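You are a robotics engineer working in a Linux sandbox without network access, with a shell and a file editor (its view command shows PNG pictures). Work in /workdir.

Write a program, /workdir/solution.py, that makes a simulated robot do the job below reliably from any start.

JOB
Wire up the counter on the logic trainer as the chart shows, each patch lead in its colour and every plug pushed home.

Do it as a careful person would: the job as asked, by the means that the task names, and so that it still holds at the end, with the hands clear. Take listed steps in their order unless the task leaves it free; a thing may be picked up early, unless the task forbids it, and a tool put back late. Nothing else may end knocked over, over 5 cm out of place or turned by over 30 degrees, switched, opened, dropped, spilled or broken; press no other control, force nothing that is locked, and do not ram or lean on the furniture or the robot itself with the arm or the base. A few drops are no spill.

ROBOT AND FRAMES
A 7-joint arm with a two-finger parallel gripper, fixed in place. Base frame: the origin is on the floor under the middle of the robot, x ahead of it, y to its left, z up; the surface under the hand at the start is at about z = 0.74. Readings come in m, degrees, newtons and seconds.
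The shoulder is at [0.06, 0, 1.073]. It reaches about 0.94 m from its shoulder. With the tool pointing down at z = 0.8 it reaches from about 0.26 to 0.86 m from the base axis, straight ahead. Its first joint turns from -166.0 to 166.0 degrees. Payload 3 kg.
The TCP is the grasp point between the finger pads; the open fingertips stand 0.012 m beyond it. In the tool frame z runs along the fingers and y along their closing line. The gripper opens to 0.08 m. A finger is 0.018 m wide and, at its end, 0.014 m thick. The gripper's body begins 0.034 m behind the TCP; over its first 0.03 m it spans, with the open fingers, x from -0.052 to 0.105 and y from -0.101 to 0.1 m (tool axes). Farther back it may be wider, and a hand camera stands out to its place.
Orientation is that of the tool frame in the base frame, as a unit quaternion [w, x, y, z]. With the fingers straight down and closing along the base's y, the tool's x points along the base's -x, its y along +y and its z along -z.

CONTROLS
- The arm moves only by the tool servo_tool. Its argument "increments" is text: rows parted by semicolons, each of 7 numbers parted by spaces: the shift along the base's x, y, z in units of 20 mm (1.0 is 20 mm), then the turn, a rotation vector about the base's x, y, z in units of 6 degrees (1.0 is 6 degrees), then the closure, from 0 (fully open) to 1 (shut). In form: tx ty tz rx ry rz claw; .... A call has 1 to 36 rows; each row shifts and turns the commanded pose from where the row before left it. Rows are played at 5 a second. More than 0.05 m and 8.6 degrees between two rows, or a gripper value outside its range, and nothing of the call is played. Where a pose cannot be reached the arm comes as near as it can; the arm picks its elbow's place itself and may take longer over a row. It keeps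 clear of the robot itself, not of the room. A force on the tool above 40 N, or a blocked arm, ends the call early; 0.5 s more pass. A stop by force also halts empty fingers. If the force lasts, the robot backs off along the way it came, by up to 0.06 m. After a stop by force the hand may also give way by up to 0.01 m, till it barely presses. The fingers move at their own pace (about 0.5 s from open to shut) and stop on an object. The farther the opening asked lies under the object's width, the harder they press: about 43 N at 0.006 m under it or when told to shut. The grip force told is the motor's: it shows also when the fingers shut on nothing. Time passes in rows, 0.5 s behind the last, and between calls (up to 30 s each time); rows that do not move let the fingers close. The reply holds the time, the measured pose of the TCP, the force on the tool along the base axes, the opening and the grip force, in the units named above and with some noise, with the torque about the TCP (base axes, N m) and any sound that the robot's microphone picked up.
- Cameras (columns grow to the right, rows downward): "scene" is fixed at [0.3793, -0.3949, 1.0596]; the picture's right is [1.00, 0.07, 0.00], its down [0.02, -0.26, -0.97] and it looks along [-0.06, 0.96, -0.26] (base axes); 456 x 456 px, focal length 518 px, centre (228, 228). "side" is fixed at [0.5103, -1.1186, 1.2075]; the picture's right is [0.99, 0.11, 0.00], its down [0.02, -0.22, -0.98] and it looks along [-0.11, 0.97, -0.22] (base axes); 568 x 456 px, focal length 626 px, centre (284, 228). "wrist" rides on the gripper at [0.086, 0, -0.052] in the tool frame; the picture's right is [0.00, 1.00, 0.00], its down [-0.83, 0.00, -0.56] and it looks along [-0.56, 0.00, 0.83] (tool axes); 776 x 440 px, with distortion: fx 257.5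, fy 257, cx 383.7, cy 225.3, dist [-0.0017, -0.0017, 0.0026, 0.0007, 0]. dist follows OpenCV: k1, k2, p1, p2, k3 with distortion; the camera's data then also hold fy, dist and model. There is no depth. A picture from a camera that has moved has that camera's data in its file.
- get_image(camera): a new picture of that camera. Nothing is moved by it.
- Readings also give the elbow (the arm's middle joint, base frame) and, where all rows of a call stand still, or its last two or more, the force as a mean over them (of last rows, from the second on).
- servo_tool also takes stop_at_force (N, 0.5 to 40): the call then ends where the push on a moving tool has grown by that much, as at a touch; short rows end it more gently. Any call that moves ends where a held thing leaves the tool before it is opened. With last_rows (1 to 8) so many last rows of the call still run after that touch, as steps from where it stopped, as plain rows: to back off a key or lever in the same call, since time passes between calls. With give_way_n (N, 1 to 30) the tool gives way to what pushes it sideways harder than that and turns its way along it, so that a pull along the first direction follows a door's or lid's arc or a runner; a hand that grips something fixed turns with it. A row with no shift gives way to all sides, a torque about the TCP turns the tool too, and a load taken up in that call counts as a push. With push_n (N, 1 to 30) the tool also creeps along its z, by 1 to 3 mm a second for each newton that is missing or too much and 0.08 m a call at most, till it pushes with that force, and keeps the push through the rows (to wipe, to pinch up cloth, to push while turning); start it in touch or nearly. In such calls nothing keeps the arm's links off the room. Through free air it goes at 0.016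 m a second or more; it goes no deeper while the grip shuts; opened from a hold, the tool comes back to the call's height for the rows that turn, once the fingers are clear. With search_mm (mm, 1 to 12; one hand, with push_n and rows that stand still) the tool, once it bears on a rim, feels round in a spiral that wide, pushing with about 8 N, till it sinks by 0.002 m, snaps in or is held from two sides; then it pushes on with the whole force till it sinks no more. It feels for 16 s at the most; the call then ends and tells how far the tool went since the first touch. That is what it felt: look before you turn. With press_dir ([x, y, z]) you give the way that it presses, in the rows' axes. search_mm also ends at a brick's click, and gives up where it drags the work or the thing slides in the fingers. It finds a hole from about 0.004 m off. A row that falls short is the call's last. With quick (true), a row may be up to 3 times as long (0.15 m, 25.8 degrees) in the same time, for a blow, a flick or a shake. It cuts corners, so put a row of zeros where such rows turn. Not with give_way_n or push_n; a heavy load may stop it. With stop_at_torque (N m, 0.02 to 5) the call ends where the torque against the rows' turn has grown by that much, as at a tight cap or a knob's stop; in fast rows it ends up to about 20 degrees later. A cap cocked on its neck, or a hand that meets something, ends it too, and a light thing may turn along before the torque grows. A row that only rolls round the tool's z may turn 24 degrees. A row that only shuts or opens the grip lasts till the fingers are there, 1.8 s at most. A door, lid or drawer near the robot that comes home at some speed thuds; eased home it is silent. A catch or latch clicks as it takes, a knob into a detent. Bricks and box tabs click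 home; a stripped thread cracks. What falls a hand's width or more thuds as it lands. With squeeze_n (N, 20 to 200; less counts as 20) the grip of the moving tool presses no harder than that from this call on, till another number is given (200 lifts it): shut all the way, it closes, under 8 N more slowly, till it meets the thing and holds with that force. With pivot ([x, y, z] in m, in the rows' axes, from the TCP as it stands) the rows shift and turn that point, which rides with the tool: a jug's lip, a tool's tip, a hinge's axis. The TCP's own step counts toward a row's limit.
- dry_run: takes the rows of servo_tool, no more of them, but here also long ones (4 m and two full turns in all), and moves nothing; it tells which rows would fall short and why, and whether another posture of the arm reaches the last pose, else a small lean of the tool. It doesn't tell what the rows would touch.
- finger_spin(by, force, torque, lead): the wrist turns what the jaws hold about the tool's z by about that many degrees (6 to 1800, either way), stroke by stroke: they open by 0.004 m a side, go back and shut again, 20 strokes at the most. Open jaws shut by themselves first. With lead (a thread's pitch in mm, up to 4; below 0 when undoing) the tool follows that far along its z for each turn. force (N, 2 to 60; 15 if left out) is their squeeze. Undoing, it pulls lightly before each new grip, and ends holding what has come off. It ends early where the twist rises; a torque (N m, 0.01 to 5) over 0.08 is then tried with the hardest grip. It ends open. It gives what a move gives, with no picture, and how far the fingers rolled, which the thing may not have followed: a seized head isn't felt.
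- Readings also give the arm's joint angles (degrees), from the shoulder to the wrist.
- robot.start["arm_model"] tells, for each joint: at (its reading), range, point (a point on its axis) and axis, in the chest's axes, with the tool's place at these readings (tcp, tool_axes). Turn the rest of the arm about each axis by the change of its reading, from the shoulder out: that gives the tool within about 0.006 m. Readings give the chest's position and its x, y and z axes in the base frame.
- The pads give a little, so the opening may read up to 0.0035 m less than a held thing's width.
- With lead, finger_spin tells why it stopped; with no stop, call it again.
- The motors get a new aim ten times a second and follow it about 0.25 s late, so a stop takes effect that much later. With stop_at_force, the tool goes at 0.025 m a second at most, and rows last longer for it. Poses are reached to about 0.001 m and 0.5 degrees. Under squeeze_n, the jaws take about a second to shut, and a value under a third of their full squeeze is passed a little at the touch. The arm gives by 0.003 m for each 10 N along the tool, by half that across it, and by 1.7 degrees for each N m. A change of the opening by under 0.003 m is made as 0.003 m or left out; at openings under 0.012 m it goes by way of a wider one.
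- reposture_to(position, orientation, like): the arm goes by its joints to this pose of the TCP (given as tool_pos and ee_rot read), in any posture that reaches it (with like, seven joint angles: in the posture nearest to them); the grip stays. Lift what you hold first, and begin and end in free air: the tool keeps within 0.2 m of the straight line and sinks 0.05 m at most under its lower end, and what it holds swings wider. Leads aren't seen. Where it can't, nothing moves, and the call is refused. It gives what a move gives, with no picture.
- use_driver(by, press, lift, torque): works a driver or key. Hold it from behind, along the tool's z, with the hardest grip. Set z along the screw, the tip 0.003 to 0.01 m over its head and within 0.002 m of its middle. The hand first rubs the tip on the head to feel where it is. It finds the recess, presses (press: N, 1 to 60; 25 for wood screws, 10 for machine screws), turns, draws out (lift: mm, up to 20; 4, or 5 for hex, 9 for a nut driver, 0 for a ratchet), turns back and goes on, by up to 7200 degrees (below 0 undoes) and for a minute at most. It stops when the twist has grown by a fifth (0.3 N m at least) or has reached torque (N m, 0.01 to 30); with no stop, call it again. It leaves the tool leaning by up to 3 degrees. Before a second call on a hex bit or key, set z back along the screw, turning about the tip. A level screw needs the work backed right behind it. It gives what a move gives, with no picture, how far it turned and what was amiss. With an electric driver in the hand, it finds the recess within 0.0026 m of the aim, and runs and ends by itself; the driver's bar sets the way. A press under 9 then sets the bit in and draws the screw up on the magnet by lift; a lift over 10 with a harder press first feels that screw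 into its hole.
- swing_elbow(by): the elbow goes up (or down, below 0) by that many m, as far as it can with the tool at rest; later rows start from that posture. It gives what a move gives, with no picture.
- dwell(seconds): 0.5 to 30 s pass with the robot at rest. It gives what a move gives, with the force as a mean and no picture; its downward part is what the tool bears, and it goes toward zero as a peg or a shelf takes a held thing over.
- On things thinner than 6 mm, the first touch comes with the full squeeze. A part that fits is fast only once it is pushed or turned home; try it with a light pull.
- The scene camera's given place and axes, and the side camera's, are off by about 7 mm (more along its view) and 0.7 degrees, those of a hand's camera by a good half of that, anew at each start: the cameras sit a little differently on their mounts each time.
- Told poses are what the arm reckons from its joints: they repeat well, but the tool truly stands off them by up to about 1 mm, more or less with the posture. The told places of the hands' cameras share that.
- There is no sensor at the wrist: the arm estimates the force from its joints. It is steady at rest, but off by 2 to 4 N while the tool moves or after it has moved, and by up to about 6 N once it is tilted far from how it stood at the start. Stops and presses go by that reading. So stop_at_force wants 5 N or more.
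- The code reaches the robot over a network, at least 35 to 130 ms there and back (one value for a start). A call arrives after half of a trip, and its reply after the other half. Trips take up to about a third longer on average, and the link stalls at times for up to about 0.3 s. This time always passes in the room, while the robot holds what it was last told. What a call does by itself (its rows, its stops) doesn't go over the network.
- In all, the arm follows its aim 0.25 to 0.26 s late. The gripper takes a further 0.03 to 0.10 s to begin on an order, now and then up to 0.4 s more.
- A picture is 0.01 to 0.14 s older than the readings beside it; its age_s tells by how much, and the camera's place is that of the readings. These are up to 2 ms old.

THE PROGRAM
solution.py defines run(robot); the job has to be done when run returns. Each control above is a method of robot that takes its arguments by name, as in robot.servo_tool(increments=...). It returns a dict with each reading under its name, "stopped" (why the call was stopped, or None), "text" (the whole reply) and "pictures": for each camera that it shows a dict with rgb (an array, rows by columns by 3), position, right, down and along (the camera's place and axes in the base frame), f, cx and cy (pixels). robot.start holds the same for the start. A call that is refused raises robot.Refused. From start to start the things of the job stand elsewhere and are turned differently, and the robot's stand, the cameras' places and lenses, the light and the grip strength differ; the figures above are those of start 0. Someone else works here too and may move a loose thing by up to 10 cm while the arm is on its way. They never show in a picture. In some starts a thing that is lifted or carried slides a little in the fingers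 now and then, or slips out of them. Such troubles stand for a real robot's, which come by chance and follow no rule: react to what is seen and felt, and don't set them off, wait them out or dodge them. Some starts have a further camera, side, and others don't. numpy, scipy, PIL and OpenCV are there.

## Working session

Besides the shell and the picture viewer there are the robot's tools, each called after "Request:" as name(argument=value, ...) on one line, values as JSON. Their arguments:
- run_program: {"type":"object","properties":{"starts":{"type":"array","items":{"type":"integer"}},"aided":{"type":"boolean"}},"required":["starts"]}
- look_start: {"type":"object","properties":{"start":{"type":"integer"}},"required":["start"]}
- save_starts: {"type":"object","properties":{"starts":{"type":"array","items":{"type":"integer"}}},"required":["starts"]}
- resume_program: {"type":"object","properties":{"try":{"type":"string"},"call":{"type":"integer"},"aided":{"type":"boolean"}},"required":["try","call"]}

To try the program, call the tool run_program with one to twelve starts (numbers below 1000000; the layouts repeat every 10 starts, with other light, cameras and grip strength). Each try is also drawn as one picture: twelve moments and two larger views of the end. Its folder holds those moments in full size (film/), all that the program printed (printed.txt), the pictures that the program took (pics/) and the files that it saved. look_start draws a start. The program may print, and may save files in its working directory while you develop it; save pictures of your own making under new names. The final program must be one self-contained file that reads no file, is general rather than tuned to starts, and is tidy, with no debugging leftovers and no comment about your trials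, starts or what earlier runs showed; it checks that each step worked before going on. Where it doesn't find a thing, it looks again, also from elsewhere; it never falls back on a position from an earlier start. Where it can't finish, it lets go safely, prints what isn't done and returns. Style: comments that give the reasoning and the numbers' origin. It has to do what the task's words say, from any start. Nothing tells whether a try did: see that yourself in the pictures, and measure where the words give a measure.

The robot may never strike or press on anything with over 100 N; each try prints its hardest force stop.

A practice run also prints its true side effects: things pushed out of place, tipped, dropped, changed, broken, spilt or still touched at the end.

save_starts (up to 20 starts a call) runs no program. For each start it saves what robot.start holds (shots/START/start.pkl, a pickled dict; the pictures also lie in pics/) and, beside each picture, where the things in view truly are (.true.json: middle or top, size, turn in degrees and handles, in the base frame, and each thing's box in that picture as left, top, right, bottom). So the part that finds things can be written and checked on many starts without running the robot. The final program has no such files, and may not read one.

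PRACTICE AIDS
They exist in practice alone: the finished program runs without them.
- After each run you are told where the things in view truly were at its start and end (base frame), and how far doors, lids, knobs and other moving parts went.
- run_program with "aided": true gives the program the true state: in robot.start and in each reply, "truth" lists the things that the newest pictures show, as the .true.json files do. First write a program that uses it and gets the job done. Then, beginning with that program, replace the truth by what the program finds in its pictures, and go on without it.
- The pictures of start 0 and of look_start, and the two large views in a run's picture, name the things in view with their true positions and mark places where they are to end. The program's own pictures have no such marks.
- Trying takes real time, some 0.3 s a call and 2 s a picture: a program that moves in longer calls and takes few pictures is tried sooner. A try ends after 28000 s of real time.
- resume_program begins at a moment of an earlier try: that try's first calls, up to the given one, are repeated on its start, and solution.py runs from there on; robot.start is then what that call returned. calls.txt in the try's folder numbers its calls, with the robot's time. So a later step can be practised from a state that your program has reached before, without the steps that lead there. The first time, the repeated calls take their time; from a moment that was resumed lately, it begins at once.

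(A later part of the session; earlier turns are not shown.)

```bash
cd /workdir; cat src/f_job.py
```

```text
# A yard is a stretch of free mat on which a lead is laid out: the places of its far and its near plug.
FRONT_YARD = np.array([(-140, -145, 0), (-30, -145, 0)], float)
LEFT_YARD = np.array([(-325, -95, 0), (-220, 20, 0)], float)
SPARE_YARD = np.array([(110, -140, 0), (-120, -160, 0)], float)
# The chart: colour, first socket, second socket. The two leads that lie in front of the case go first,
# since the hand could not reach them past a full row of display sockets.
LEADS = [('green', '4', 'Q4'), ('blue', '8', 'Q8'), ('red', 'Q1', '1'), ('yellow', 'Q2', '2'),
         ('white', 'CLK', 'SLOW'), ('black', 'CLEAR', 'OUT')]
# Where the camera points at each socket, so that the fingers pass between the neighbours, the hand
# stays clear of the chart and the button, and the cord leaves on the side of its other end.
SIDES = {'8': 45, '4': 45, '2': -45, '1': -45, 'Q8': -120, 'Q4': -120, 'Q2': 0, 'Q1': 0,
         'CLK': 0, 'SLOW': -115, 'CLEAR': -30, 'OUT': -110}
# Places on the case's top edge where a plug can be swung upright, and the azimuth into the case.
# The camera comes down over the panel there, so they lie between the rows of sockets.
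LANES = [(np.array([x, y, 0.0]), side) for x, y, side in
         ((100, -85, 90), (-86, -85, 90), (-140, 13, 0), (-140, -62, 0), (140, -12, 180))]
GRIP = np.array([-0.5, 0.0, 7.0])       # where the barrel is pinched, in the tool's frame
LOW = 70.0                              # the tool's height while it draws a lead over the table
HIGH = 115.0                            # and over the panel, where the loops of cord stand 80 mm high
HANGING = 385.0                         # where a whole lead hangs clear above those loops
SEATED = 28.0                           # the tool's height at a plug that is home
STILL = [(np.zeros(3), np.zeros(3))]


def at_height(place, height):
    return np.r_[place[:2], height]


class Scene:
    """Pictures of one moment, and what they show of a lead."""

    def __init__(self, bench, pictures):
        self.bench, self.views = bench, [bench.view(picture) for picture in pictures]
        self.likes = {colour: [likeness(view.rgb, bench.white, colour) for view in self.views] for colour, _, _ in LEADS}

    def join(self, other):
        self.views += other.views
        self.likes = {colour: likes + other.likes[colour] for colour, likes in self.likes.items()}

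    def plugs(self, colour, middle, reach):
        """The loose plugs of a colour. A true one fits by 0.6 to 1, a false one by less and 0.2 under it,
        and it lies within a cord's length of its lead's other end."""
        anchors = [SOCKETS[socket] for socket, lead in self.bench.filled.items() if lead == colour]
        plugs = [plug for plug in find_plugs(self.views, self.likes[colour], middle, reach)
                 if self.bench.clearance(plug.middle[None]) > 1 and plug.fit > 0.3
                 and all(np.linalg.norm(plug.middle - anchor) < CORD - TAIL for anchor in anchors)]
        log('   plugs', colour, [(round(float(p.fit), 2), np.round(p.middle).astype(int).tolist(), round(azimuth(p.axis)), round(np.degrees(np.arcsin(-p.axis[2])))) for p in plugs[:3]])  #D
        return [plug for plug in plugs[:2 - len(anchors)] if plug.fit > max(0.5, plugs[0].fit - 0.2)]

    def cord(self, colour, start, direction, length):
        return trace_cord(self.views, self.likes[colour], start, direction, length)

    def clutter(self, colour, middle):
        """Points, 2 mm apart, of the other leads round a place."""
        likes = np.max([likes for other, likes in self.likes.items() if other != colour], 0)
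        points = np.vstack([grid(at_height(middle, ground(middle) + height), 25, 2.0) for height in (2, 6, 10)])
        return points[agreement(self.views, likes, points) > 0.4]


def caught(points, place, axes, opening, margin=0.0):
    """How many of these points the fingers would land on or close on."""
    x, y, z = ((points - place) @ axes).T
    return np.sum((np.abs(x) < 9 + margin) & (np.abs(y) < opening / 2 + 14 + margin) & (z < 13 + margin))


class Job:
    def __init__(self, robot):
        self.arm = Arm(robot)
        robot.arm = self.arm  #D
        self.bench = Bench(self.arm)
        self.hints = {}     # colour: where its loose plug was last seen or laid
        self.random = np.random.default_rng(0)
        log('## frame', self.arm.frame.origin, self.arm.frame.yaw, 'mount', self.bench.mount * 10, 'edges', [np.round([self.bench.inside(e, np.array(p)) for p in ([-150, 0, 0], [150, 0, 0], [0, -150, 0])]).tolist() for e in self.bench.edges])  #D

    def tag(self, *tag):  #D
        self.arm.robot.tag = tag  #D

    def yard(self, places):
        """A yard kept off the table's edge and the wall by three times the scatter of a hanging plug."""
        return self.bench.keep_off(places, front=72, wall=95)

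    def rise(self, height):
        if self.arm.place[2] < height - 2:
            self.arm.move(at_height(self.arm.place, height), speed=120)

    def withdraw(self):
        """Lifts the open hand clear. Where a loop of cord hooks onto a finger, the hand backs out
        sideways before it could lift the case (12 N), and False is given."""
        arm = self.arm
        for tries, way in enumerate((1, -1, -1, 1)):
            if arm.place[2] > 145 or arm.move(at_height(arm.place, 150), speed=25, stop_at_force=9):
                return tries == 0
            log('## hooked', arm.place, arm.force); scene_(arm, '', 'hooked')  #D
            arm.shift(-np.clip(arm.place[2] - 40, 0, 20) * UP, 40)
            arm.shift(40 * way * level(side_and_tilt(arm.axes)[0]), 25, stop_at_force=7)
        return False

    def look_from(self, places):
        """Looks down from these places, with the hand's broad side clear of the room's wall."""
        places = self.bench.keep_off(np.array(places, float), wall=135)
        self.rise(150)
        self.arm.reposture(places[0], hand(-90))
        pictures = [self.bench.look()]
        for place in places[1:]:
            self.arm.move(place, hand(-90), 200)
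            pictures.append(self.bench.look())
        return Scene(self.bench, pictures)

    def survey(self):
        """Notes where each lead lies. Two rows of three views cover the table twice."""
        scene = self.look_from([(x, y, 220) for x, y in ((-220, -140), (0, -140), (200, -140), (200, 10), (0, 10), (-220, 10))])
        for colour, *sockets in LEADS:
            wired = all(socket in self.bench.filled for socket in sockets)
            plugs = [] if wired else scene.plugs(colour, np.array([-30, -50, 0]), 400)
            self.hints[colour] = plugs[0].middle if plugs else None
        return scene

    def look_near(self, spot):
        over = self.bench.keep_off(np.array([min(spot[0], 270), min(spot[1], 30), 165]), wall=190)
        return self.look_from([over + [-55, -15, 0], over + [55, 15, 0], over + [0, -50, -15]])

    def find(self, colour):
        """The loose plugs of a colour and the scene that shows them."""
        for again in (False, True):
            if again or self.hints.get(colour) is None:
                self.survey()
            if self.hints[colour] is not None:
                scene = self.look_near(self.hints[colour])
                plugs = scene.plugs(colour, self.hints[colour], 150)
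                if plugs:
                    return plugs, scene
        raise Trouble('no loose plug is found')

    def plan_grasp(self, plug, others, clutter):
        """The best way to pinch a plug across its barrel, camera on the pin's side, or None:
        (cost, the tool's place, its axes, the opening, where along the plug it is pinched)."""
        side, dip = azimuth(plug.axis), np.degrees(np.arcsin(-plug.axis[2]))
        barrels = np.vstack([np.zeros((0, 3))] + [other.at(np.arange(BACK + 4, FRONT, 3)) for other in others])
        plans = []
        # A pinch at -10 leaves the barrel's front half free for the wall, and 8 mm of it between the pads.
        # A grip that is askew by 20 degrees turns the plug as it closes, and needs a wider opening.
        for along, lean, (skew, opening) in itertools.product((-12, -10, -8, -6), (0, 10, -10, 20, -20),
                                                              ((0, 24), (0, 18), (0, 15), (20, 25), (-20, 25))):
            axes = hand(side + skew, lean)
            place = plug.at(along) - axes @ GRIP
            tips = place + hand_points(opening)[0] @ axes.T
            lift = max(0, ground(place) + 1.5 - tips[:, 2].min())       # the fingertips just clear the table
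            place = place + lift * UP
            crowd = caught(clutter, place, axes, opening)       # a cord gives up to 40, a barrel more
            cost = (abs(along + 10) / 2 + abs(dip + lean - 20) / 25 + abs(lean) / 10 + abs(skew) / 8
                    + abs(24 - opening) / 4 + lift / 2 + crowd / 8)
            if lift < 4.5 and crowd < 50 and not caught(barrels, place, axes, opening, BARREL):
                gap = self.bench.room(place, axes, opening)
                if gap > 2.5:
                    plans.append((cost + 12 / gap, place, axes, opening, along))
        return min(plans, key=lambda plan: plan[0], default=None)

    def close_on(self, place, axes):
        """Comes down gently on a place and shuts the fingers, lightly enough for a barrel to turn in them."""
        arm = self.arm
        arm.follow([(place + 40 * UP, axes), (place + 13 * UP, axes)], 100)
        arm.move(place, axes, 25, stop_at_force=8)
        if arm.place[2] > place[2] + 3.5:
            raise Trouble('something lies under the fingers')
        arm.grip(0, squeeze_n=20)

    def pick(self, colour):
        """Picks up a loose plug of that colour; gives where along it the fingers pinch, and its swing."""
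        arm = self.arm
        self.tag(colour, 'find')  #D
        plugs, scene = self.find(colour)
        self.hints[colour] = plugs[0].middle
        plans = [(plan[0] - 5 * plug.fit, plug, plan) for plug in plugs for plan in
                 [self.plan_grasp(plug, [other for other in plugs if other is not plug], scene.clutter(colour, plug.middle))] if plan]
        if not plans:
            raise Trouble('the plug lies too near to something')
        _, plug, (_, place, axes, arm.opening, _) = min(plans, key=lambda plan: plan[0])
        # Two near views fix the plug to a millimetre, and show that it is still there.
        self.tag(colour, 'near')  #D
        level_hand = hand(side_and_tilt(axes)[0])
        aside = level_hand[:, 1] * (45 if level_hand[:, 1] @ (place - [0, -120, 0]) < 0 else -45)
        arm.reposture(at_height(place + aside, ground(place) + 145), level_hand)
        pictures = [self.bench.look()]
        arm.move(self.bench.keep_off(at_height(place - 15 * level_hand[:, 0], place[2] + 75), chart=40), level_hand)
        scene = Scene(self.bench, pictures + [self.bench.look()])
        plugs = scene.plugs(colour, plug.middle, 45)
        same = [other for other in plugs if np.linalg.norm(other.middle - plug.middle) < 12 and other.axis @ plug.axis > 0.8]
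        plan = same and self.plan_grasp(same[0], [other for other in plugs if other not in same], scene.clutter(colour, plug.middle))
        if not plan:
            raise Trouble('the plug is not as it seemed')
        _, place, axes, arm.opening, along = plan
        log('## grasp', place, plan[0], np.round(side_and_tilt(axes)[0]), np.round(np.linalg.norm(side_and_tilt(axes)[1])), arm.opening, along, 'crowd', caught(scene.clutter(colour, plug.middle), place, axes, arm.opening)); inhand(arm, colour, 'table')  #D
        self.close_on(place, axes)
        if not self.has_barrel():
            arm.grip(plan[3])
            raise Trouble('the fingers missed the barrel')
        arm.move(at_height(place, max(LOW, place[2] + 70)), level_hand, 100)
        return along, swing_of(Plug(GRIP, same[0].axis @ axes))

    def has_barrel(self):
        return 8.5 < self.arm.width < 13        # the barrel reads 10 to 12, the cord 2 to 3

    def check_hold(self):
        if not self.has_barrel():
            raise Trouble('the barrel has slipped from the fingers')

    def pinch_cord(self, colour, length):
        """Takes a lead by its cord, as near to a loose plug as may be and within length of it."""
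        arm = self.arm
        self.tag(colour, 'fetch')  #D
        scene, spot = self.survey(), self.hints[colour]
        if spot is None:
            raise Trouble('the lead is not found')
        scene.join(self.look_near(spot))
        plugs = scene.plugs(colour, spot, 150)
        cords = [scene.cord(colour, plug.at(TAIL), -plug.axis, length + 2 * STEP) for plug in plugs]
        plans = []
        for cord in cords:
            log('   cord', len(cord), np.round(cord[::6]).astype(int).tolist())  #D
            own = np.vstack([plug.at(np.arange(BACK, TIP, 3)) for plug in plugs] + [other for other in cords if other is not cord])
            for i in range(3, len(cord) - 2):
                way = unit(cord[i - 2] - cord[i + 2])
                place = at_height(cord[i], max(cord[i, 2] + 4, ground(cord[i]) + 12.5))
                clutter = scene.clutter(colour, place)
                for side, opening in itertools.product((0, 180), (18, 12)):
                    axes = hand(azimuth(way) + side)
                    gap = self.bench.room(place, axes, opening)
                    if gap > 2.5 and abs(way[2]) < 0.75:
                        crowd = caught(clutter, place, axes, opening, 1) + 15 * caught(own, place, axes, opening, 3)
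                        # The random part keeps a second try off the very spot where the first one failed.
                        plans.append((i * STEP / 30 + side / 180 + (18 - opening) / 4 + crowd / 4 + 15 / gap
                                      + self.random.uniform(0, 1), place, axes, opening))
        if not plans:
            raise Trouble('no free stretch of its cord is seen')
        _, place, axes, arm.opening = min(plans, key=lambda plan: plan[0])
        log('## pinch', place, side_and_tilt(axes)[0], arm.opening, min(plans, key=lambda plan: plan[0])[0])  #D
        arm.reposture(at_height(place, 150), axes)
        self.close_on(place, axes)
        if arm.width < 1.2:
            raise Trouble('the cord is not between the fingers')

    def sides(self, socket, lean=0.0):
        """The camera's azimuths that leave the hand room at a socket, the best one first."""
        sides = [SIDES[socket] + change for change in (0, 45, -45, -90)]
        return [side for side in sides if self.bench.room(SOCKETS[socket] + SEATED * UP, hand(side, lean), 18) > 2.5] or sides[:1]

    def pull(self):
        """Pulls the held plug out of its socket, which it leaves after 11 mm. A tight one lifts the
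        case instead; if it has not yielded to that weight in three seconds, False is given."""
        arm, heard, start = self.arm, len(self.arm.heard), self.arm.place
        arm.play([(2 * UP, np.zeros(3))] * 9 + STILL * 15, give_way_n=3)
        log('## pulled', arm.place - start, arm.force, arm.heard[heard:])  #D
< truncated lines 255-343 >
...), (18, 24, -18))) < 3
            return np.linalg.norm(edge - 40 * level(side) - near) + 1000 * blocked
        return min(LANES, key=cost)

    def swing_upright(self, colour, lane, along, swing):
        """Presses the pin against the case's wall so that the plug turns between the pads until it
        points nearly along the fingers."""
        arm, (edge, side) = self.arm, lane
        inward, length = level(side), TIP - along
        goal = edge - 48 * inward + LOW * UP
        if (ground(np.linspace(arm.place, goal, 12), 15) == 0).any():
            self.rise(HIGH)
            arm.move(at_height(goal, HIGH), hand(side), 120)
        arm.move(goal, hand(side), 120)
        self.check_hold()
        self.tag(colour, 'before')  #D
        view = self.bench.view(self.bench.look(tolerance=0))
        plug = fit_held(view, shades(view.rgb, self.bench.white), likeness(view.rgb, self.bench.white, colour),
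                        arm.place, arm.axes, GRIP, along, [0.56, 0, 0.83], swing + np.arange(-20, 21, 2))
        log('   seen', plug.fit, 'prior', swing, 'beta', swing_of(plug), 'c', plug.middle, 'lane', edge); inhand(arm, colour, 'before')  #D
        # The arc begins beyond the largest likely swing, since a lower pin just meets the wall later.
        # The pin has to point down by some 20 degrees, or the wall would push it back instead; the
        # hand leans for that, by 23 degrees at most, where the camera comes near the panel.
        swing, pinch = max(swing, swing_of(plug)) + 2, plug.at(along) * [1, 0, 1]
        lean = -np.clip(swing - 70, 0, 23)
        poses = []
        for share in np.linspace(0, 1, 18):
            slant, late = np.radians((swing + lean) * (1 - share)), max(0, 2 * share - 1)
            axes = hand(side, lean * (1 - late))
            tip = edge + inward * (1 - 3 * late ** 2) - 12 * UP
            poses.append((tip - length * (inward * np.sin(slant) - UP * np.cos(slant)) - axes @ pinch, axes))
        first, axes = poses[0]
        arm.follow([(at_height(first - 12 * inward, LOW - 10), axes), (first - 6 * inward, axes)], 90)
        if not arm.follow(poses, 30):
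            arm.shift(30 * UP - 15 * inward)
            raise Trouble('the hand met something at the wall')
        arm.grip(0, squeeze_n=200)
        self.check_hold()

    def shoot(self):
        """A view of the held plug, which also brings the frame up to date, with the tool's pose."""
        return self.bench.view(self.bench.look(tolerance=0)), self.arm.place, self.arm.axes

    def press_flat(self, colour, lane, force):
        """Presses the barrel flat against the wall, which leaves it straight within a degree or two.
        Gives a shot of it, and its middle in the tool's frame to about 2 mm."""
        arm, (edge, side) = self.arm, lane
        inward, axes = level(side), hand(side)
        # At a height of 16 the fingertips clear the panel, and the pin the table, by 4 mm. The barrel
        # turns at 5 N until it lies flat, and then not before 14 N.
        arm.follow([(edge - out * inward + height * UP, axes) for out, height in ((13, arm.place[2]), (15, 16), (11, 16))], 60)
        felt = not arm.shift(18 * inward, 2.6, stop_at_force=force)
        touch = arm.pose[0]
        arm.follow([(arm.place - 8 * inward, axes), (arm.place - 20 * inward + 60 * UP, axes)], 90, rest=1)
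        self.check_hold()
        self.tag(colour, 'upright')  #D
        shot = self.shoot()       # the push may have slid the case
        offset = np.clip((edge - arm.frame.from_base(touch)) @ inward - BARREL, -7, 4)
        middle = fit_nose([shot], np.array([offset, 0, 17 - offset]), UP)
        log('   flat', felt, middle, 'side', side); inhand(arm, colour, 'upright')  #D
        if not felt:
            raise Trouble('the plug did not meet the wall')
        return shot, middle

    def straighten(self, colour, lane):
        """Presses the plug flat and checks the result; gives what press_flat does, and the swing that is left.
        Things on the table can pass for the pin, so a swing counts only if a second view shows it too."""
        for force in (8, 10):
            shot, middle = self.press_flat(colour, lane, force)
            swing = pin_swing(shot, self.bench.white, middle)
            log('   swing', swing)  #D
            if abs(swing) > 4:
                self.arm.move(self.arm.place + 25 * self.arm.axes[:, 1] + 15 * UP, speed=80, rest=1)
                swing = np.median([0, swing, pin_swing(self.shoot(), self.bench.white, middle)])
                log('## swing', swing); inhand(self.arm, colour, 'upright')  #D
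            if swing < 5:
                break
        # A weak grip lets the plug turn too far, a strong one too little. The hand makes up for that by
        # leaning, but not so far forward that the camera would meet the plugs.
        return shot, middle, swing if abs(swing) > 4 and swing < 12 else 0.0

    def feel(self, place, axes):
        """Lowers the tool from 5 mm above a place till the pin bears; gives the height that it stops at."""
        arm = self.arm
        height = max(place[2] + 5, arm.place[2] + 3)
        arm.follow([(at_height(arm.place, height), axes), (at_height(place, height), axes)], 30, rest=1)
        arm.shift((place[2] - 10 - height) * UP, 8, stop_at_force=7)
        return arm.place[2]

    def insert(self, colour, socket, anchor, shot, middle, swing):
        """Pushes the upright plug home; if that fails, it is lifted out again and False is given."""
        arm, side = self.arm, self.sides(socket, -swing)[0]
        # From here on the plug's middle is in the plug's own axes, which stand upright as the hand leans.
        upright, axes, twist = hand(side), hand(side, -swing), turn([0, swing, 0])
        middle = (middle + FRONT * UP) @ twist - FRONT * UP
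        aim = SOCKETS[socket] - upright @ (middle + TIP * UP)      # the tool's place when the tip is at the socket's mouth
        self.carry(aim + 14 * UP, axes, anchor)
        self.check_hold()
        self.tag(colour, 'hover')  #D
        shots = [shot, self.shoot()]
        inhand(arm, colour, 'hover')  #D
        # A picture gives only the ray on which the plug lies. Touching the panel beside the socket, where
        # the fingers miss the neighbours, tells how far the plug stands out, and so its place on that ray.
        spots = sorted((aim + 7 * level(side + angle) for angle in (0, 180, 90, -90)),
                       key=lambda spot: -min(self.bench.room(spot, axes, 11), 6))
        floor = self.feel(spots[0] + 2 * UP, axes)
        if floor > aim[2] + 3.5:        # a cord under the pin would feel like that
            floor = min(floor, self.feel(spots[1] + 2 * UP, axes))
        guess = np.array([middle[0] - (floor - aim[2]), 0, floor - TIP])
        arm.move(at_height(arm.place, floor + 8), axes, 40, rest=1)
        self.check_hold()
        self.tag(colour, 'touch')  #D
        shots.append(self.shoot())
        middle = fit_nose([(view, place, tool @ twist) for view, place, tool in shots], guess, np.array([1.0, 0, 0]))
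        mouth = locate_ring(shots[1][0], SOCKETS[socket], 2.0)
        aim = (SOCKETS[socket] if mouth is None else mouth) - upright @ (middle + TIP * UP)
        log('   touch', middle, 'side', side, 'ring', None if mouth is None else mouth - SOCKETS[socket])  #D
        heard = len(arm.heard)
        # The mouth takes a pin that is 2 mm off, and it sinks by a millimetre or more where it does.
        for off in ((0, 0), (2.5, 0), (-2.5, 0), (5, 0), (-5, 0), (0, 2.5), (0, -2.5)):
            depth = floor - self.feel(aim + upright[:, :2] @ off, axes)
            log('   felt', off, 'depth', depth, 'hand', (arm.place - aim) @ upright)  #D
            if depth > 1.2 and self.push(floor, heard):
                break
            floor -= 0.2        # each touch pushes the plug back that far in the fingers
        self.tag(colour, 'in'); self.bench.look(); inhand(arm, colour, 'in ' + arm.heard[heard:])  #D
        pressed = arm.place[2]
        self.ease_off()
        self.ease_off()
        log('   sprang', arm.place[2] - pressed, arm.force)  #D
        # A plug that is home stays there within 0.6 mm; one that springs back has cord under its barrel.
        if 'snap' not in arm.heard[heard:] or (arm.place[2] > pressed + 1.2 and self.pull()):
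            arm.shift(30 * UP, 50)
            self.rise(HIGH)
            return False
        self.bench.filled[socket] = colour
        arm.grip(18)
        if not self.withdraw() and 'pop' not in arm.heard[heard:]:
            self.regrip(socket, self.press_again)
        scene_(arm, colour, 'up')  #D
        return True

    def ease_off(self):
        """Takes the strain out of the arm, which gives by 0.4 mm for each newton."""
        self.arm.shift(UP * np.clip(0.4 * self.arm.force[2], 0, 14), 40)

    def push(self, floor, heard):
        """Pushes ever harder until the plug snaps home, rocking it in case it is wedged. Gives False
        if the first, light push shows that the pin is not in the socket."""
        arm = self.arm
        for force, rock in ((12, 0), (24, 0), (29, 0), (29, 3.5), (29, -7)):
            if rock:
                self.ease_off()
                arm.shift(rock * arm.axes[:, 0], 10)
            arm.play(STILL * 7, push_n=force, give_way_n=2 if force < 20 else 3, press_dir=[0, 0, -1])
            depth = floor - arm.place[2]
            log('   pushed', force, rock, arm.heard[heard:], 'depth', depth, 'F', arm.force @ arm.axes)  #D
            if depth < 4:
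                self.ease_off()
                return False
            if 'snap' not in arm.heard[heard:] and force > 25 and depth > 9:
                arm.shift(-4 * UP, 8)       # 9 N more than can be asked for
            if 'snap' in arm.heard[heard:] or arm.place[2] < 21:      # lower, the fingers would reach the button
                break
        return True

    def let_go(self, colour, anchor, yard):
        """Puts down whatever is held in its yard, and lifts the hand. An upright plug is leant so
        that it falls with its pin away from its cord."""
        arm = self.arm
        if arm.opening == 0 and arm.width > 1.2:
            if anchor:      # 205 mm from its socket the cord lies straight but slack
                heading = azimuth(yard.mean(0) - SOCKETS[anchor])
                spot = self.bench.keep_off(SOCKETS[anchor] + 205 * level(heading), front=50, wall=95)
                self.carry(at_height(spot, HIGH), hand(heading), anchor)
            else:
                heading, spot = azimuth(yard[1] - yard[0]), yard[1]
                with contextlib.suppress(Trouble):
                    self.lay(colour, yard)
            self.put_down(colour, spot, hand(heading, 30))
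            scene_(arm, colour, 'put')  #D
        else:
            arm.grip(max(arm.opening, 18))
            self.withdraw()

    def take(self, colour, anchor, yard):
        """Picks up a plug. Where that fails twice, the whole lead is laid out afresh and None is given."""
        for _ in range(2):
            try:
                return self.pick(colour)
            except Trouble as trouble:
                print(f'{colour} lead: {trouble}')
                log('## TROUBLE', colour, trouble)  #D
                self.let_go(colour, anchor, yard)
        try:
            if not anchor:
                self.pinch_cord(colour, 150)
                self.draw_out(colour, yard)
            elif self.regrip(anchor, self.pull):
                del self.bench.filled[anchor]
                self.draw_out(colour, yard)
            else:       # pinched near its plug, the cord has the same reach as with the plug in the hand
                self.pinch_cord(colour, 40)
                self.let_go(colour, anchor, yard)
        except Trouble as trouble:
            print(f'{colour} lead: {trouble}')
            log('## TROUBLE', colour, trouble)  #D
            self.let_go(colour, anchor, yard)
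        return None

    def set_aside(self, colour):
        """Moves a loose lead to the front of the case, out of the left yard."""
        log('## =====', colour, 'aside', 0)  #D
        yard = self.yard(SPARE_YARD)
        if self.take(colour, None, yard):
            self.let_go(colour, None, yard)

    def plug_in(self, colour, socket, anchor):
        """One try at putting a loose plug into a socket; the lead's other end is in anchor, or loose."""
        yard = self.yard(FRONT_YARD if (anchor or socket).isdigit() else LEFT_YARD)
        grasp = self.take(colour, anchor, yard)
        if not grasp:
            return
        try:
            if not anchor:
                self.lay(colour, yard)
            lane = self.choose_lane(SOCKETS[anchor] if anchor else yard[0] + 200 * unit(yard[1] - yard[0]))
            self.swing_upright(colour, lane, *grasp)
            if not self.insert(colour, socket, anchor, *self.straighten(colour, lane)):
                raise Trouble('it does not go home')
        except Trouble as trouble:
            print(f'{colour} plug for {socket}: {trouble}')
            log('## TROUBLE', colour, socket, trouble)  #D
            self.let_go(colour, anchor, yard)

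    def wire(self, colour, sockets):
        """Plugs in those ends of a lead that are still loose."""
        for attempt in range(10):
            empty = [socket for socket in sockets if socket not in self.bench.filled]
            if not empty:
                return
            log('## =====', colour, empty[0], attempt)  #D
            heard = len(self.arm.heard)
            self.plug_in(colour, empty[0], next((socket for socket in sockets if socket not in empty), None))
            if 'pop' in self.arm.heard[heard:]:
                self.check_sockets()

    def check_sockets(self):
        """Strikes off each socket whose ring shows again: its plug has been pulled out."""
        self.tag('', 'check')  #D
        scene = self.look_from([(-110, -70, 150), (0, -30, 150), (110, -70, 150)])
        for socket in list(self.bench.filled):
            if any(locate_ring(view, SOCKETS[socket], 2.0) is not None for view in scene.views):
                log('## EMPTY', socket)  #D
                self.hints[self.bench.filled.pop(socket)] = None

    def undone(self):
        return [lead for lead in LEADS if not all(socket in self.bench.filled for socket in lead[1:])]


def run(robot):
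    robot = Spy(robot)  #D
    try:
        job = Job(robot)
    except Trouble as trouble:
        print(f'Not done: no lead is wired, as {trouble}.')
        return
    for first_pass in (True, False):
        for colour, *sockets in job.undone():
            if first_pass and colour == 'red':
                job.set_aside('black')
            job.wire(colour, sockets)
        job.check_sockets()
    for colour, first, second in job.undone():
        print(f'Not done: the {colour} lead from {first} to {second}.')
    log('## END', len(job.bench.filled))  #D
```

```bash
cd /workdir; sed -n 250,348p src/f_job.py
```

```text
        """Pulls the held plug out of its socket, which it leaves after 11 mm. A tight one lifts the
        case instead; if it has not yielded to that weight in three seconds, False is given."""
        arm, heard, start = self.arm, len(self.arm.heard), self.arm.place
        arm.play([(2 * UP, np.zeros(3))] * 9 + STILL * 15, give_way_n=3)
        log('## pulled', arm.place - start, arm.force, arm.heard[heard:])  #D
        if 'pop' not in arm.heard[heard:]:
            arm.shift(-18 * UP, 10)
        return 'pop' in arm.heard[heard:]

    def press_again(self):
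        """Pushes a held plug home that a tug may have raised in its socket, and lets go of it."""
        self.arm.play(STILL * 10, push_n=29, give_way_n=3, press_dir=[0, 0, -1])
        self.ease_off()
        self.arm.grip(18)
        return self.withdraw()

    def regrip(self, socket, deed):
        """Grips a plug in its socket by the barrel and does a deed with it; tells whether that worked.
        A finger may land on the cord, so side after side is tried."""
        arm, place = self.arm, SOCKETS[socket] + SEATED * UP
        self.tag(self.bench.filled[socket], 'unplug')  #D
        for side in self.sides(socket):
            arm.opening, axes = 18, hand(side)
            arm.reposture(at_height(place, 150), axes)
            arm.move(at_height(place, 85), axes, 60, rest=1)
            self.bench.look(tolerance=0)
            arm.move(place, axes, 25, stop_at_force=8)
            log('## unplug', deed.__name__, socket, side, arm.place)  #D
            if arm.place[2] < SEATED + 4:
                arm.grip(0, squeeze_n=200)
                if self.has_barrel() and deed():
                    return True
                arm.grip(18)
            self.withdraw()
        return False

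    def draw_out(self, colour, yard):
        """Draws the held lead slowly out from among the others and lays it in its yard. Where it
        catches, it is eased and drawn from another side; 7 N would not yet move a plug or the case."""
        arm, start = self.arm, self.arm.place
        self.rise(start[2] + 30)
        for aside in ((0, 0, 0), (-80, 0, 0), (80, -40, 0), (0, -90, 0)):
            if arm.move(at_height(start + aside, HANGING), speed=25, stop_at_force=7):
                self.let_go(colour, None, yard)
                return
            log('## caught', arm.place, arm.force); scene_(arm, colour, 'caught')  #D
            arm.shift(-np.clip(arm.place[2] - HIGH, 0, 50) * UP)
        self.put_down(colour, arm.place, arm.axes)

    def lay(self, colour, yard):
        """Lifts the whole lead over everything and lays its far end in the yard, pin trailing."""
        arm, way = self.arm, unit(yard[1] - yard[0])
        axes = hand(azimuth(way))
        # The lead hangs 290 mm down and 40 mm behind, and swings once a second; easing each move
        # over that time leaves it hanging still.
        arm.move(at_height(arm.place, HANGING), speed=130, ease=5)
        arm.move(yard[0] + 16 * way + HANGING * UP, axes, 130, ease=5)
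        if arm.width < 1.2:
            raise Trouble('the lead has slipped out')
        scene_(arm, colour, 'hang')  #D
        arm.follow([(yard[0] + ahead * way + height * UP, axes) for ahead, height in
                    ((16, 275), (28, 247), (120, 228), (170, 150))], 80, ease=3)
        scene_(arm, colour, 'laid')  #D
        self.hints[colour] = yard.mean(0)

    def put_down(self, colour, spot, axes):
        """Lowers what is held over a spot till it bears or the hand is near something, and lets go."""
        arm = self.arm
        heights = np.arange(LOW, ground(spot) + 13, -4.0)
        free = list(itertools.takewhile(lambda z: self.bench.room(at_height(spot, z), axes, 26) > 4, heights))
        arm.follow([(at_height(spot, max(arm.place[2], LOW)), axes), (at_height(spot, min(free[:10], default=LOW)), axes)], 80)
        arm.move(at_height(spot, min(free, default=LOW)), axes, 20, stop_at_force=6)
        arm.grip(26)
        self.hints[colour] = spot
        self.withdraw()

    def carry(self, goal, axes, anchor):
        """Takes the held plug across the panel. A first plug goes low, which draws its other end least
        towards the case. A second one goes in an arc over the first that keeps the cord nearly taut,
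        so that it hangs clear of the fingers and does not wind round the other plugs."""
        places = np.linspace(self.arm.place, goal, 2)
        places[:, 2] = HIGH - 20
        if anchor:
            places = np.vstack([np.linspace(places[0], SOCKETS[anchor], 4), np.linspace(SOCKETS[anchor], goal, 4)[1:]])
            spans = np.linalg.norm(places[:, :2] - SOCKETS[anchor][:2], axis=1)
            places[:, 2] = np.maximum(HIGH, TOP + np.sqrt(np.maximum(180 ** 2 - spans ** 2, 0)))
        self.arm.follow([(places[0], self.arm.axes)] + [(place, axes) for place in [*places, goal]], 100, rest=1)

    def choose_lane(self, near):
        """The free lane that is nearest to a place."""
        def cost(lane):
            edge, side = lane
            blocked = min(self.bench.room(edge - out * level(side) + height * UP, hand(side, lean), 11)
                          for out, height, lean in ((38, 9, -21), (18, 24, -18))) < 3
            return np.linalg.norm(edge - 40 * level(side) - near) + 1000 * blocked
        return min(LANES, key=cost)

    def swing_upright(self, colour, lane, along, swing):
        """Presses the pin against the case's wall so that the plug turns between the pads until it
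```

```bash
cd /workdir; cat src/a_base.py src/b_cal.py
```

```text
import contextlib
import itertools

import cv2
import numpy as np
from scipy.optimize import least_squares
from scipy.spatial.transform import Rotation
from scipy.stats import theilslopes

# Lengths are in mm and angles in degrees. Once the trainer is found, all places are in its frame:
# origin in the middle of the panel, x to the right, y towards the chart, z up from the panel's face.
UP = np.array([0.0, 0.0, 1.0])

# The trainer, measured in calibrated pictures of its panel.
SOCKETS = {'SLOW': (-112, 45), 'FAST': (-112, 12), 'OUT': (-112, -55), 'CLK': (-58, 45),
           'CLEAR': (-58, -19), 'CARRY': (-58, -55), 'Q1': (-14, 45), 'Q2': (-14, 12),
           'Q4': (-14, -21), 'Q8': (-14, -55), '8': (32, -55), '4': (61, -55), '2': (90, -55),
           '1': (119, -55)}
SOCKETS = {name: np.array([x, y, 0.0]) for name, (x, y) in SOCKETS.items()}
BUTTON = np.array([-112.0, -35.0, 0.0])
HALF = np.array([140.0, 85.0])      # half the case's length and depth
TABLE = -34.0                       # the table top lies the case's height under the panel
PANEL_HEIGHT = 740 - TABLE          # base frame, to within a few mm
SHOULDER = np.array([60.0, 0.0, 0.0])   # foot of the first joint's axis, base frame


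class Trouble(Exception):
    """A step did not work; the caller looks again and starts the step over."""


def unit(v):
    return v / np.maximum(np.linalg.norm(v, axis=-1, keepdims=True), 1e-9)


def azimuth(v):
    return np.degrees(np.arctan2(v[1], v[0]))


def wrap(angle):
    return (angle + 180) % 360 - 180


def level(angle):
    """The level unit vector of that azimuth."""
    return np.array([np.cos(np.radians(angle)), np.sin(np.radians(angle)), 0.0])


def turn(vector):
    """The rotation matrix of a rotation vector in degrees."""
    return Rotation.from_rotvec(vector, degrees=True).as_matrix()


def hand(side, lean=0.0):
    """Axes of a hand that points down, with its camera (+x) at the azimuth side. A positive lean
    swings the fingers towards that azimuth, which lifts the camera."""
    x = level(side)
    y = np.cross(-UP, x)
    return turn(y * lean) @ np.column_stack([x, y, -UP])


def side_and_tilt(axes):
    """Splits the hand's axes into the azimuth of its camera and a tilt (a rotation vector)."""
    pivot = np.cross(-UP, axes[:, 2])
    tilt = unit(pivot) * np.degrees(np.arctan2(np.linalg.norm(pivot), -axes[2, 2]))
    return azimuth(turn(-tilt) @ axes[:, 0]), tilt


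class Frame:
    """A level frame, given by its origin and its yaw in the base frame."""

    def __init__(self, origin=(0, 0, 0), yaw=0.0):
        self.origin, self.yaw, self.axes = np.array(origin, float), yaw, turn(UP * yaw)

    def to_base(self, points):
        return self.origin + points @ self.axes.T

    def from_base(self, points):
        return (points - self.origin) @ self.axes


class Arm:
    """Moves the tool, and tells its readings, in a frame of choice."""

    def __init__(self, robot):
        self.robot, self.frame = robot, Frame()
        self.opening, self.heard = 80.0, ''
        self.note(robot.start)
        camera = View(robot.start['pictures']['wrist'])
        self.camera = ((camera.place - self.place) @ self.axes, camera.axes @ self.axes)    # in the tool's frame

    def note(self, reading):
        w, x, y, z = reading['ee_rot']
        self.reading = reading
        self.pose = (np.array(reading['tool_pos']) * 1000, Rotation.from_quat([x, y, z, w]).as_matrix())
        self.heard += str(reading.get('heard') or '')

    def picture(self):
        """A new wrist picture. The arm settles by a millimetre after a call, so its pose is taken
        anew from the camera's."""
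        picture = self.robot.get_image(camera='wrist')['pictures']['wrist']
        camera = View(picture)
        axes = camera.axes.T @ self.camera[1]
        self.pose = (camera.place - axes @ self.camera[0], axes)
        return picture

    @property
    def place(self):
        return self.frame.from_base(self.pose[0])

    @property
    def axes(self):
        return self.frame.axes.T @ self.pose[1]

    @property
    def force(self):
        return np.array(self.reading['ft_force']) @ self.frame.axes

    @property
    def width(self):
        return self.reading['width'] * 1000

    def bearing(self, place):
        """Azimuth of a place as seen from the shoulder, base frame."""
        return azimuth(self.frame.to_base(place) - SHOULDER)

    def wrist_angle(self, place, side, near=-45.0):
        """The last joint's angle with the elbow straight up. Its range is -209..119, so of the
        equal angles the one nearest to -45 is best; the elbow's swing bridges the 32 degree gap."""
        return near + wrap(self.bearing(place) - (side + self.frame.yaw + 180) - near)

    def play(self, steps, **options):
        """Plays (shift, rotation vector) steps; tells whether they all ran."""
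        rows = [' '.join(f'{v:.4f}' for v in (*(self.frame.axes @ shift / 20),
                                              *(self.frame.axes @ spin / 6), 1 - self.opening / 80))
                for shift, spin in steps]
        for first in range(0, len(rows), 36):
            self.note(self.robot.servo_tool(increments=';'.join(rows[first:first + 36]), **options))
            if self.reading['stopped']:
                return False
        return True

    def follow(self, poses, speed=150.0, ease=1, rest=0, **options):
        """Goes through (place, axes) poses in straight lines, rolling the way the wrist allows.
        Each shift is spread over ease rows, and rest rows of standing still come last."""
        place, axes = self.place, self.axes
        side, tilt = side_and_tilt(axes)
        wrist = self.wrist_angle(place, side, self.reading['joint angles'][6])
        shifts, spins = [], []
        for goal, goal_axes in poses:
            goal_side, goal_tilt = side_and_tilt(goal_axes)
            small = abs(wrap(goal_side - side)) < 20
            goal_wrist = self.wrist_angle(goal, goal_side, wrist if small else -45.0)
            roll = wrap(self.bearing(goal) - self.bearing(place)) - (goal_wrist - wrist)
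            # A row lasts 0.2 s and may turn by 8.6 degrees.
            count = int(max(np.linalg.norm(goal - place) / (0.2 * speed),
                            np.hypot(roll, np.linalg.norm(goal_tilt - tilt)) / 8)) + 1
            for share in np.arange(1, count + 1) / count:
                then = turn(tilt + (goal_tilt - tilt) * share) @ hand(side + roll * share)
                shifts.append((goal - place) / count)
                spins.append(Rotation.from_matrix(then @ axes.T).as_rotvec(degrees=True))
                axes = then
            place, side, tilt, wrist = goal, goal_side, goal_tilt, goal_wrist
        shifts = np.transpose([np.convolve(column, [1 / ease] * ease + [0] * rest) for column in np.transpose(shifts)])
        return self.play(itertools.zip_longest(shifts, spins, fillvalue=np.zeros(3)), **options)

    def move(self, place, axes=None, speed=150.0, **options):
        return self.follow([(np.array(place, float), self.axes if axes is None else axes)], speed, **options)

    def shift(self, by, speed=100.0, **options):
        """Shifts the commanded pose, which under a load lies ahead of the measured one."""
        count = int(np.linalg.norm(by) / (0.2 * speed)) + 1
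        return self.play([(np.array(by) / count, np.zeros(3))] * count, **options)

    def grip(self, opening, **options):
        self.opening = opening
        self.shift(np.zeros(3), **options)

    def reposture(self, place, axes):
        """Goes to a pose with the elbow straight up; rolling the tool in rows lets it wander."""
        x, y, z, w = Rotation.from_matrix(self.frame.axes @ axes).as_quat()
        like = [self.bearing(place), 10, 0, 120, 0, 50, self.wrist_angle(place, side_and_tilt(axes)[0])]
        try:
            self.note(self.robot.reposture_to(position=(self.frame.to_base(place) / 1000).tolist(),
                                              orientation=[w, x, y, z], like=[float(a) for a in like]))
        except self.robot.Refused:
            self.move(place, axes)


class View:
    """A picture with its camera's pose in a frame. The mount is the camera's error on the hand:
    a shift and a rotation vector in the camera's own axes."""

    def __init__(self, picture, frame=Frame(), mount=np.zeros(6)):
        self.picture, self.rgb = picture, picture['rgb']
        left, _, right = np.linalg.svd([picture['right'], picture['down'], picture['along']])
        told = left @ right
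        self.place = frame.from_base(np.array(picture['position']) * 1000 + mount[:3] @ told)
        self.axes = turn(mount[3:]) @ told @ frame.axes
        self.focal = np.array([picture['f'], picture.get('fy', picture['f'])])
        self.centre = np.array([picture['cx'], picture['cy']])
        self.dist = np.array(picture.get('dist', np.zeros(5)), float)

    def project(self, points):
        seen = (points - self.place) @ self.axes.T
        flat = np.clip(seen[..., :2] / np.maximum(seen[..., 2:], 1e-3), -3, 3)
        x, y = flat[..., 0], flat[..., 1]
        k1, k2, p1, p2, _ = self.dist
        r2 = x * x + y * y
        gain = 1 + k1 * r2 + k2 * r2 * r2
        return np.stack([x * gain + 2 * p1 * x * y + p2 * (r2 + 2 * x * x),
                         y * gain + 2 * p2 * x * y + p1 * (r2 + 2 * y * y)], -1) * self.focal + self.centre

    def sample(self, image, points):
        """The image's values at a (rows, columns, 3) array of points; zero outside the picture."""
        return cv2.remap(image, self.project(points).astype(np.float32), None, cv2.INTER_LINEAR)


def grid(middle, count, step):
    """Level square grid of points, count steps to each side; x runs along the rows."""
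    ticks = np.arange(-count, count + 1) * step
    return middle + np.stack([*np.meshgrid(ticks, ticks), np.zeros((len(ticks), len(ticks)))], -1)


def ring_scores(view, middle, count, step):
    """How well a socket's printed ring (6.2 mm in radius) fits at each point of a level grid."""
    margin = int(9 / step)
    radius = np.linalg.norm(grid(np.zeros(3), margin, step), axis=-1)
    ring = -np.exp(-((radius - 6.2) / 1.2) ** 2).astype(np.float32)
    mask = ((radius > 3.6) & (radius < 8.8)).astype(np.float32)
    plan = view.sample(view.rgb.mean(2, dtype=np.float32), grid(middle, count + margin, step))
    scores = cv2.matchTemplate(plan, ring, cv2.TM_CCOEFF_NORMED, mask=mask)
    return np.where(np.abs(scores) <= 1, scores, 0)


def locate_ring(view, near, reach):
    """The middle of the socket ring within reach of a place, or None."""
    step = 0.25
    count = int(reach / step)
    scores = ring_scores(view, near, count, step)
    row, column = np.unravel_index(scores.argmax(), scores.shape)
    if scores[row, column] < 0.7 or not (0 < row < 2 * count and 0 < column < 2 * count):
        return None
    peak = [(a - c) / (2 * (a + c - 2 * b) - 1e-9) for a, b, c in
            (scores[row, column - 1:column + 2], scores[row - 1:row + 2, column])]
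    return near + step * np.array([column - count + peak[0], row - count + peak[1], 0])


def spot_trainer(view):
    """Searches a picture for the pattern of the sockets; gives its mean fit and the panel's frame."""
    reach, rim = 400, 135          # mm searched to each side; the farthest socket from the middle
    size = 2 * reach + 1
    pattern = np.array(list(SOCKETS.values()))
    best = (0.0, Frame())
    # The camera may sit 15 mm off along its view, which makes the panel seem higher or lower.
    for height in PANEL_HEIGHT + np.array([-15, 0, 15]):
        middle = np.r_[view.place[:2] + view.axes[2, :2] * 250, height]
        scores = cv2.dilate(np.maximum(ring_scores(view, middle, reach + rim, 1.0), 0) ** 2, np.ones((5, 5)))
        for yaw in np.arange(0, 360, 1.5):
            corners = np.round(pattern @ turn(UP * yaw).T).astype(int)[:, :2] + rim
            fits = sum(scores[y:y + size, x:x + size] for x, y in corners) / len(pattern)
            row, column = np.unravel_index(fits.argmax(), fits.shape)
            if fits[row, column] > best[0]:
                best = (fits[row, column], Frame(middle + [column - reach, row - reach, 0], wrap(yaw)))
    return best


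def adjust(pictures, frame, mount, reaches):
    """Fits the panel's frame and the camera's mount to the socket rings in the pictures."""
    for reach in reaches:
        sightings = []
        for picture in pictures:
            view = View(picture, frame, mount)
            pairs = [(socket, locate_ring(view, socket, reach)) for socket in SOCKETS.values()]
            pairs = np.array([pair for pair in pairs if pair[1] is not None])
            if len(pairs):
                sightings.append((picture, pairs[:, 0], view.project(pairs[:, 1])))
        if sum(len(sockets) for _, sockets, _ in sightings) < 5 * len(pictures):
            raise Trouble('too few sockets are seen')

        def errors(x):
            # Weak pulls on the mount and on the panel's height keep them sane while there are few views.
            pulls = np.r_[x[4:] * [.1, .1, .05, .5, .5, .5], 0.2 * (x[2] - PANEL_HEIGHT)]
            return np.concatenate([(View(picture, Frame(x[:3], x[3]), x[4:]).project(sockets) - pixels).ravel()
                                   for picture, sockets, pixels in sightings] + [pulls])

        x = least_squares(errors, np.r_[frame.origin, frame.yaw, mount], loss='soft_l1', f_scale=0.5).x
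        frame, mount = Frame(x[:3], x[3]), x[4:]
    return frame, mount


def calibrate(arm):
    """From above a roughly known panel, sets the arm's frame on it; gives the camera's mount and the pictures."""
    arm.reposture(np.array([0, -60, 280]), hand(-90, 20))
    pictures = [arm.picture()]
    fit, frame = spot_trainer(View(pictures[0]))
    if fit < 0.3:       # from here the panel fits by over 0.5, and anything else by under 0.2
        raise Trouble('the trainer is not found')
    arm.frame, mount = adjust(pictures, frame, np.zeros(6), (10, 5))
    # Rolling the hand tells the camera's sideways error from the panel's place; leaning it and
    # changing the height tell the rest. Each view's fit foretells the rings of the next.
    for place, side, lean in (((0, -50, 110), -90, 25), ((20, 10, 90), -130, 0),
                              ((-40, -10, 90), 0, 0), ((0, -80, 100), 90, 0)):
        arm.move(place, hand(side, lean))
        pictures.append(arm.picture())
        arm.frame, mount = adjust(pictures, arm.frame, mount, (13,))
    arm.frame, mount = adjust(pictures, arm.frame, mount, (5, 2.5))
    return mount, pictures


def find_trainer(arm):
    """Looks round till a few sockets are glimpsed and the calibration above them works; gives its result."""
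    picture, first = arm.robot.start['pictures']['wrist'], arm.bearing(arm.place)
    for swing in (None, 0, -30, 30, -60, 60):
        if swing is not None:
            arm.frame = Frame()
            arm.move(np.r_[arm.place[:2], max(arm.place[2], 1000)])
            arm.reposture(SHOULDER + 450 * level(first + swing) + 1080 * UP, hand(first + swing + 180, 10))
            picture = arm.picture()
        fit, arm.frame = spot_trainer(View(picture))
        # The panel faces the robot.
        if fit > 0.12 and abs(wrap(arm.frame.yaw + 90 - azimuth(arm.frame.origin - SHOULDER))) < 75:
            with contextlib.suppress(Trouble):
                return calibrate(arm)
    raise Trouble('the trainer is not found')
```

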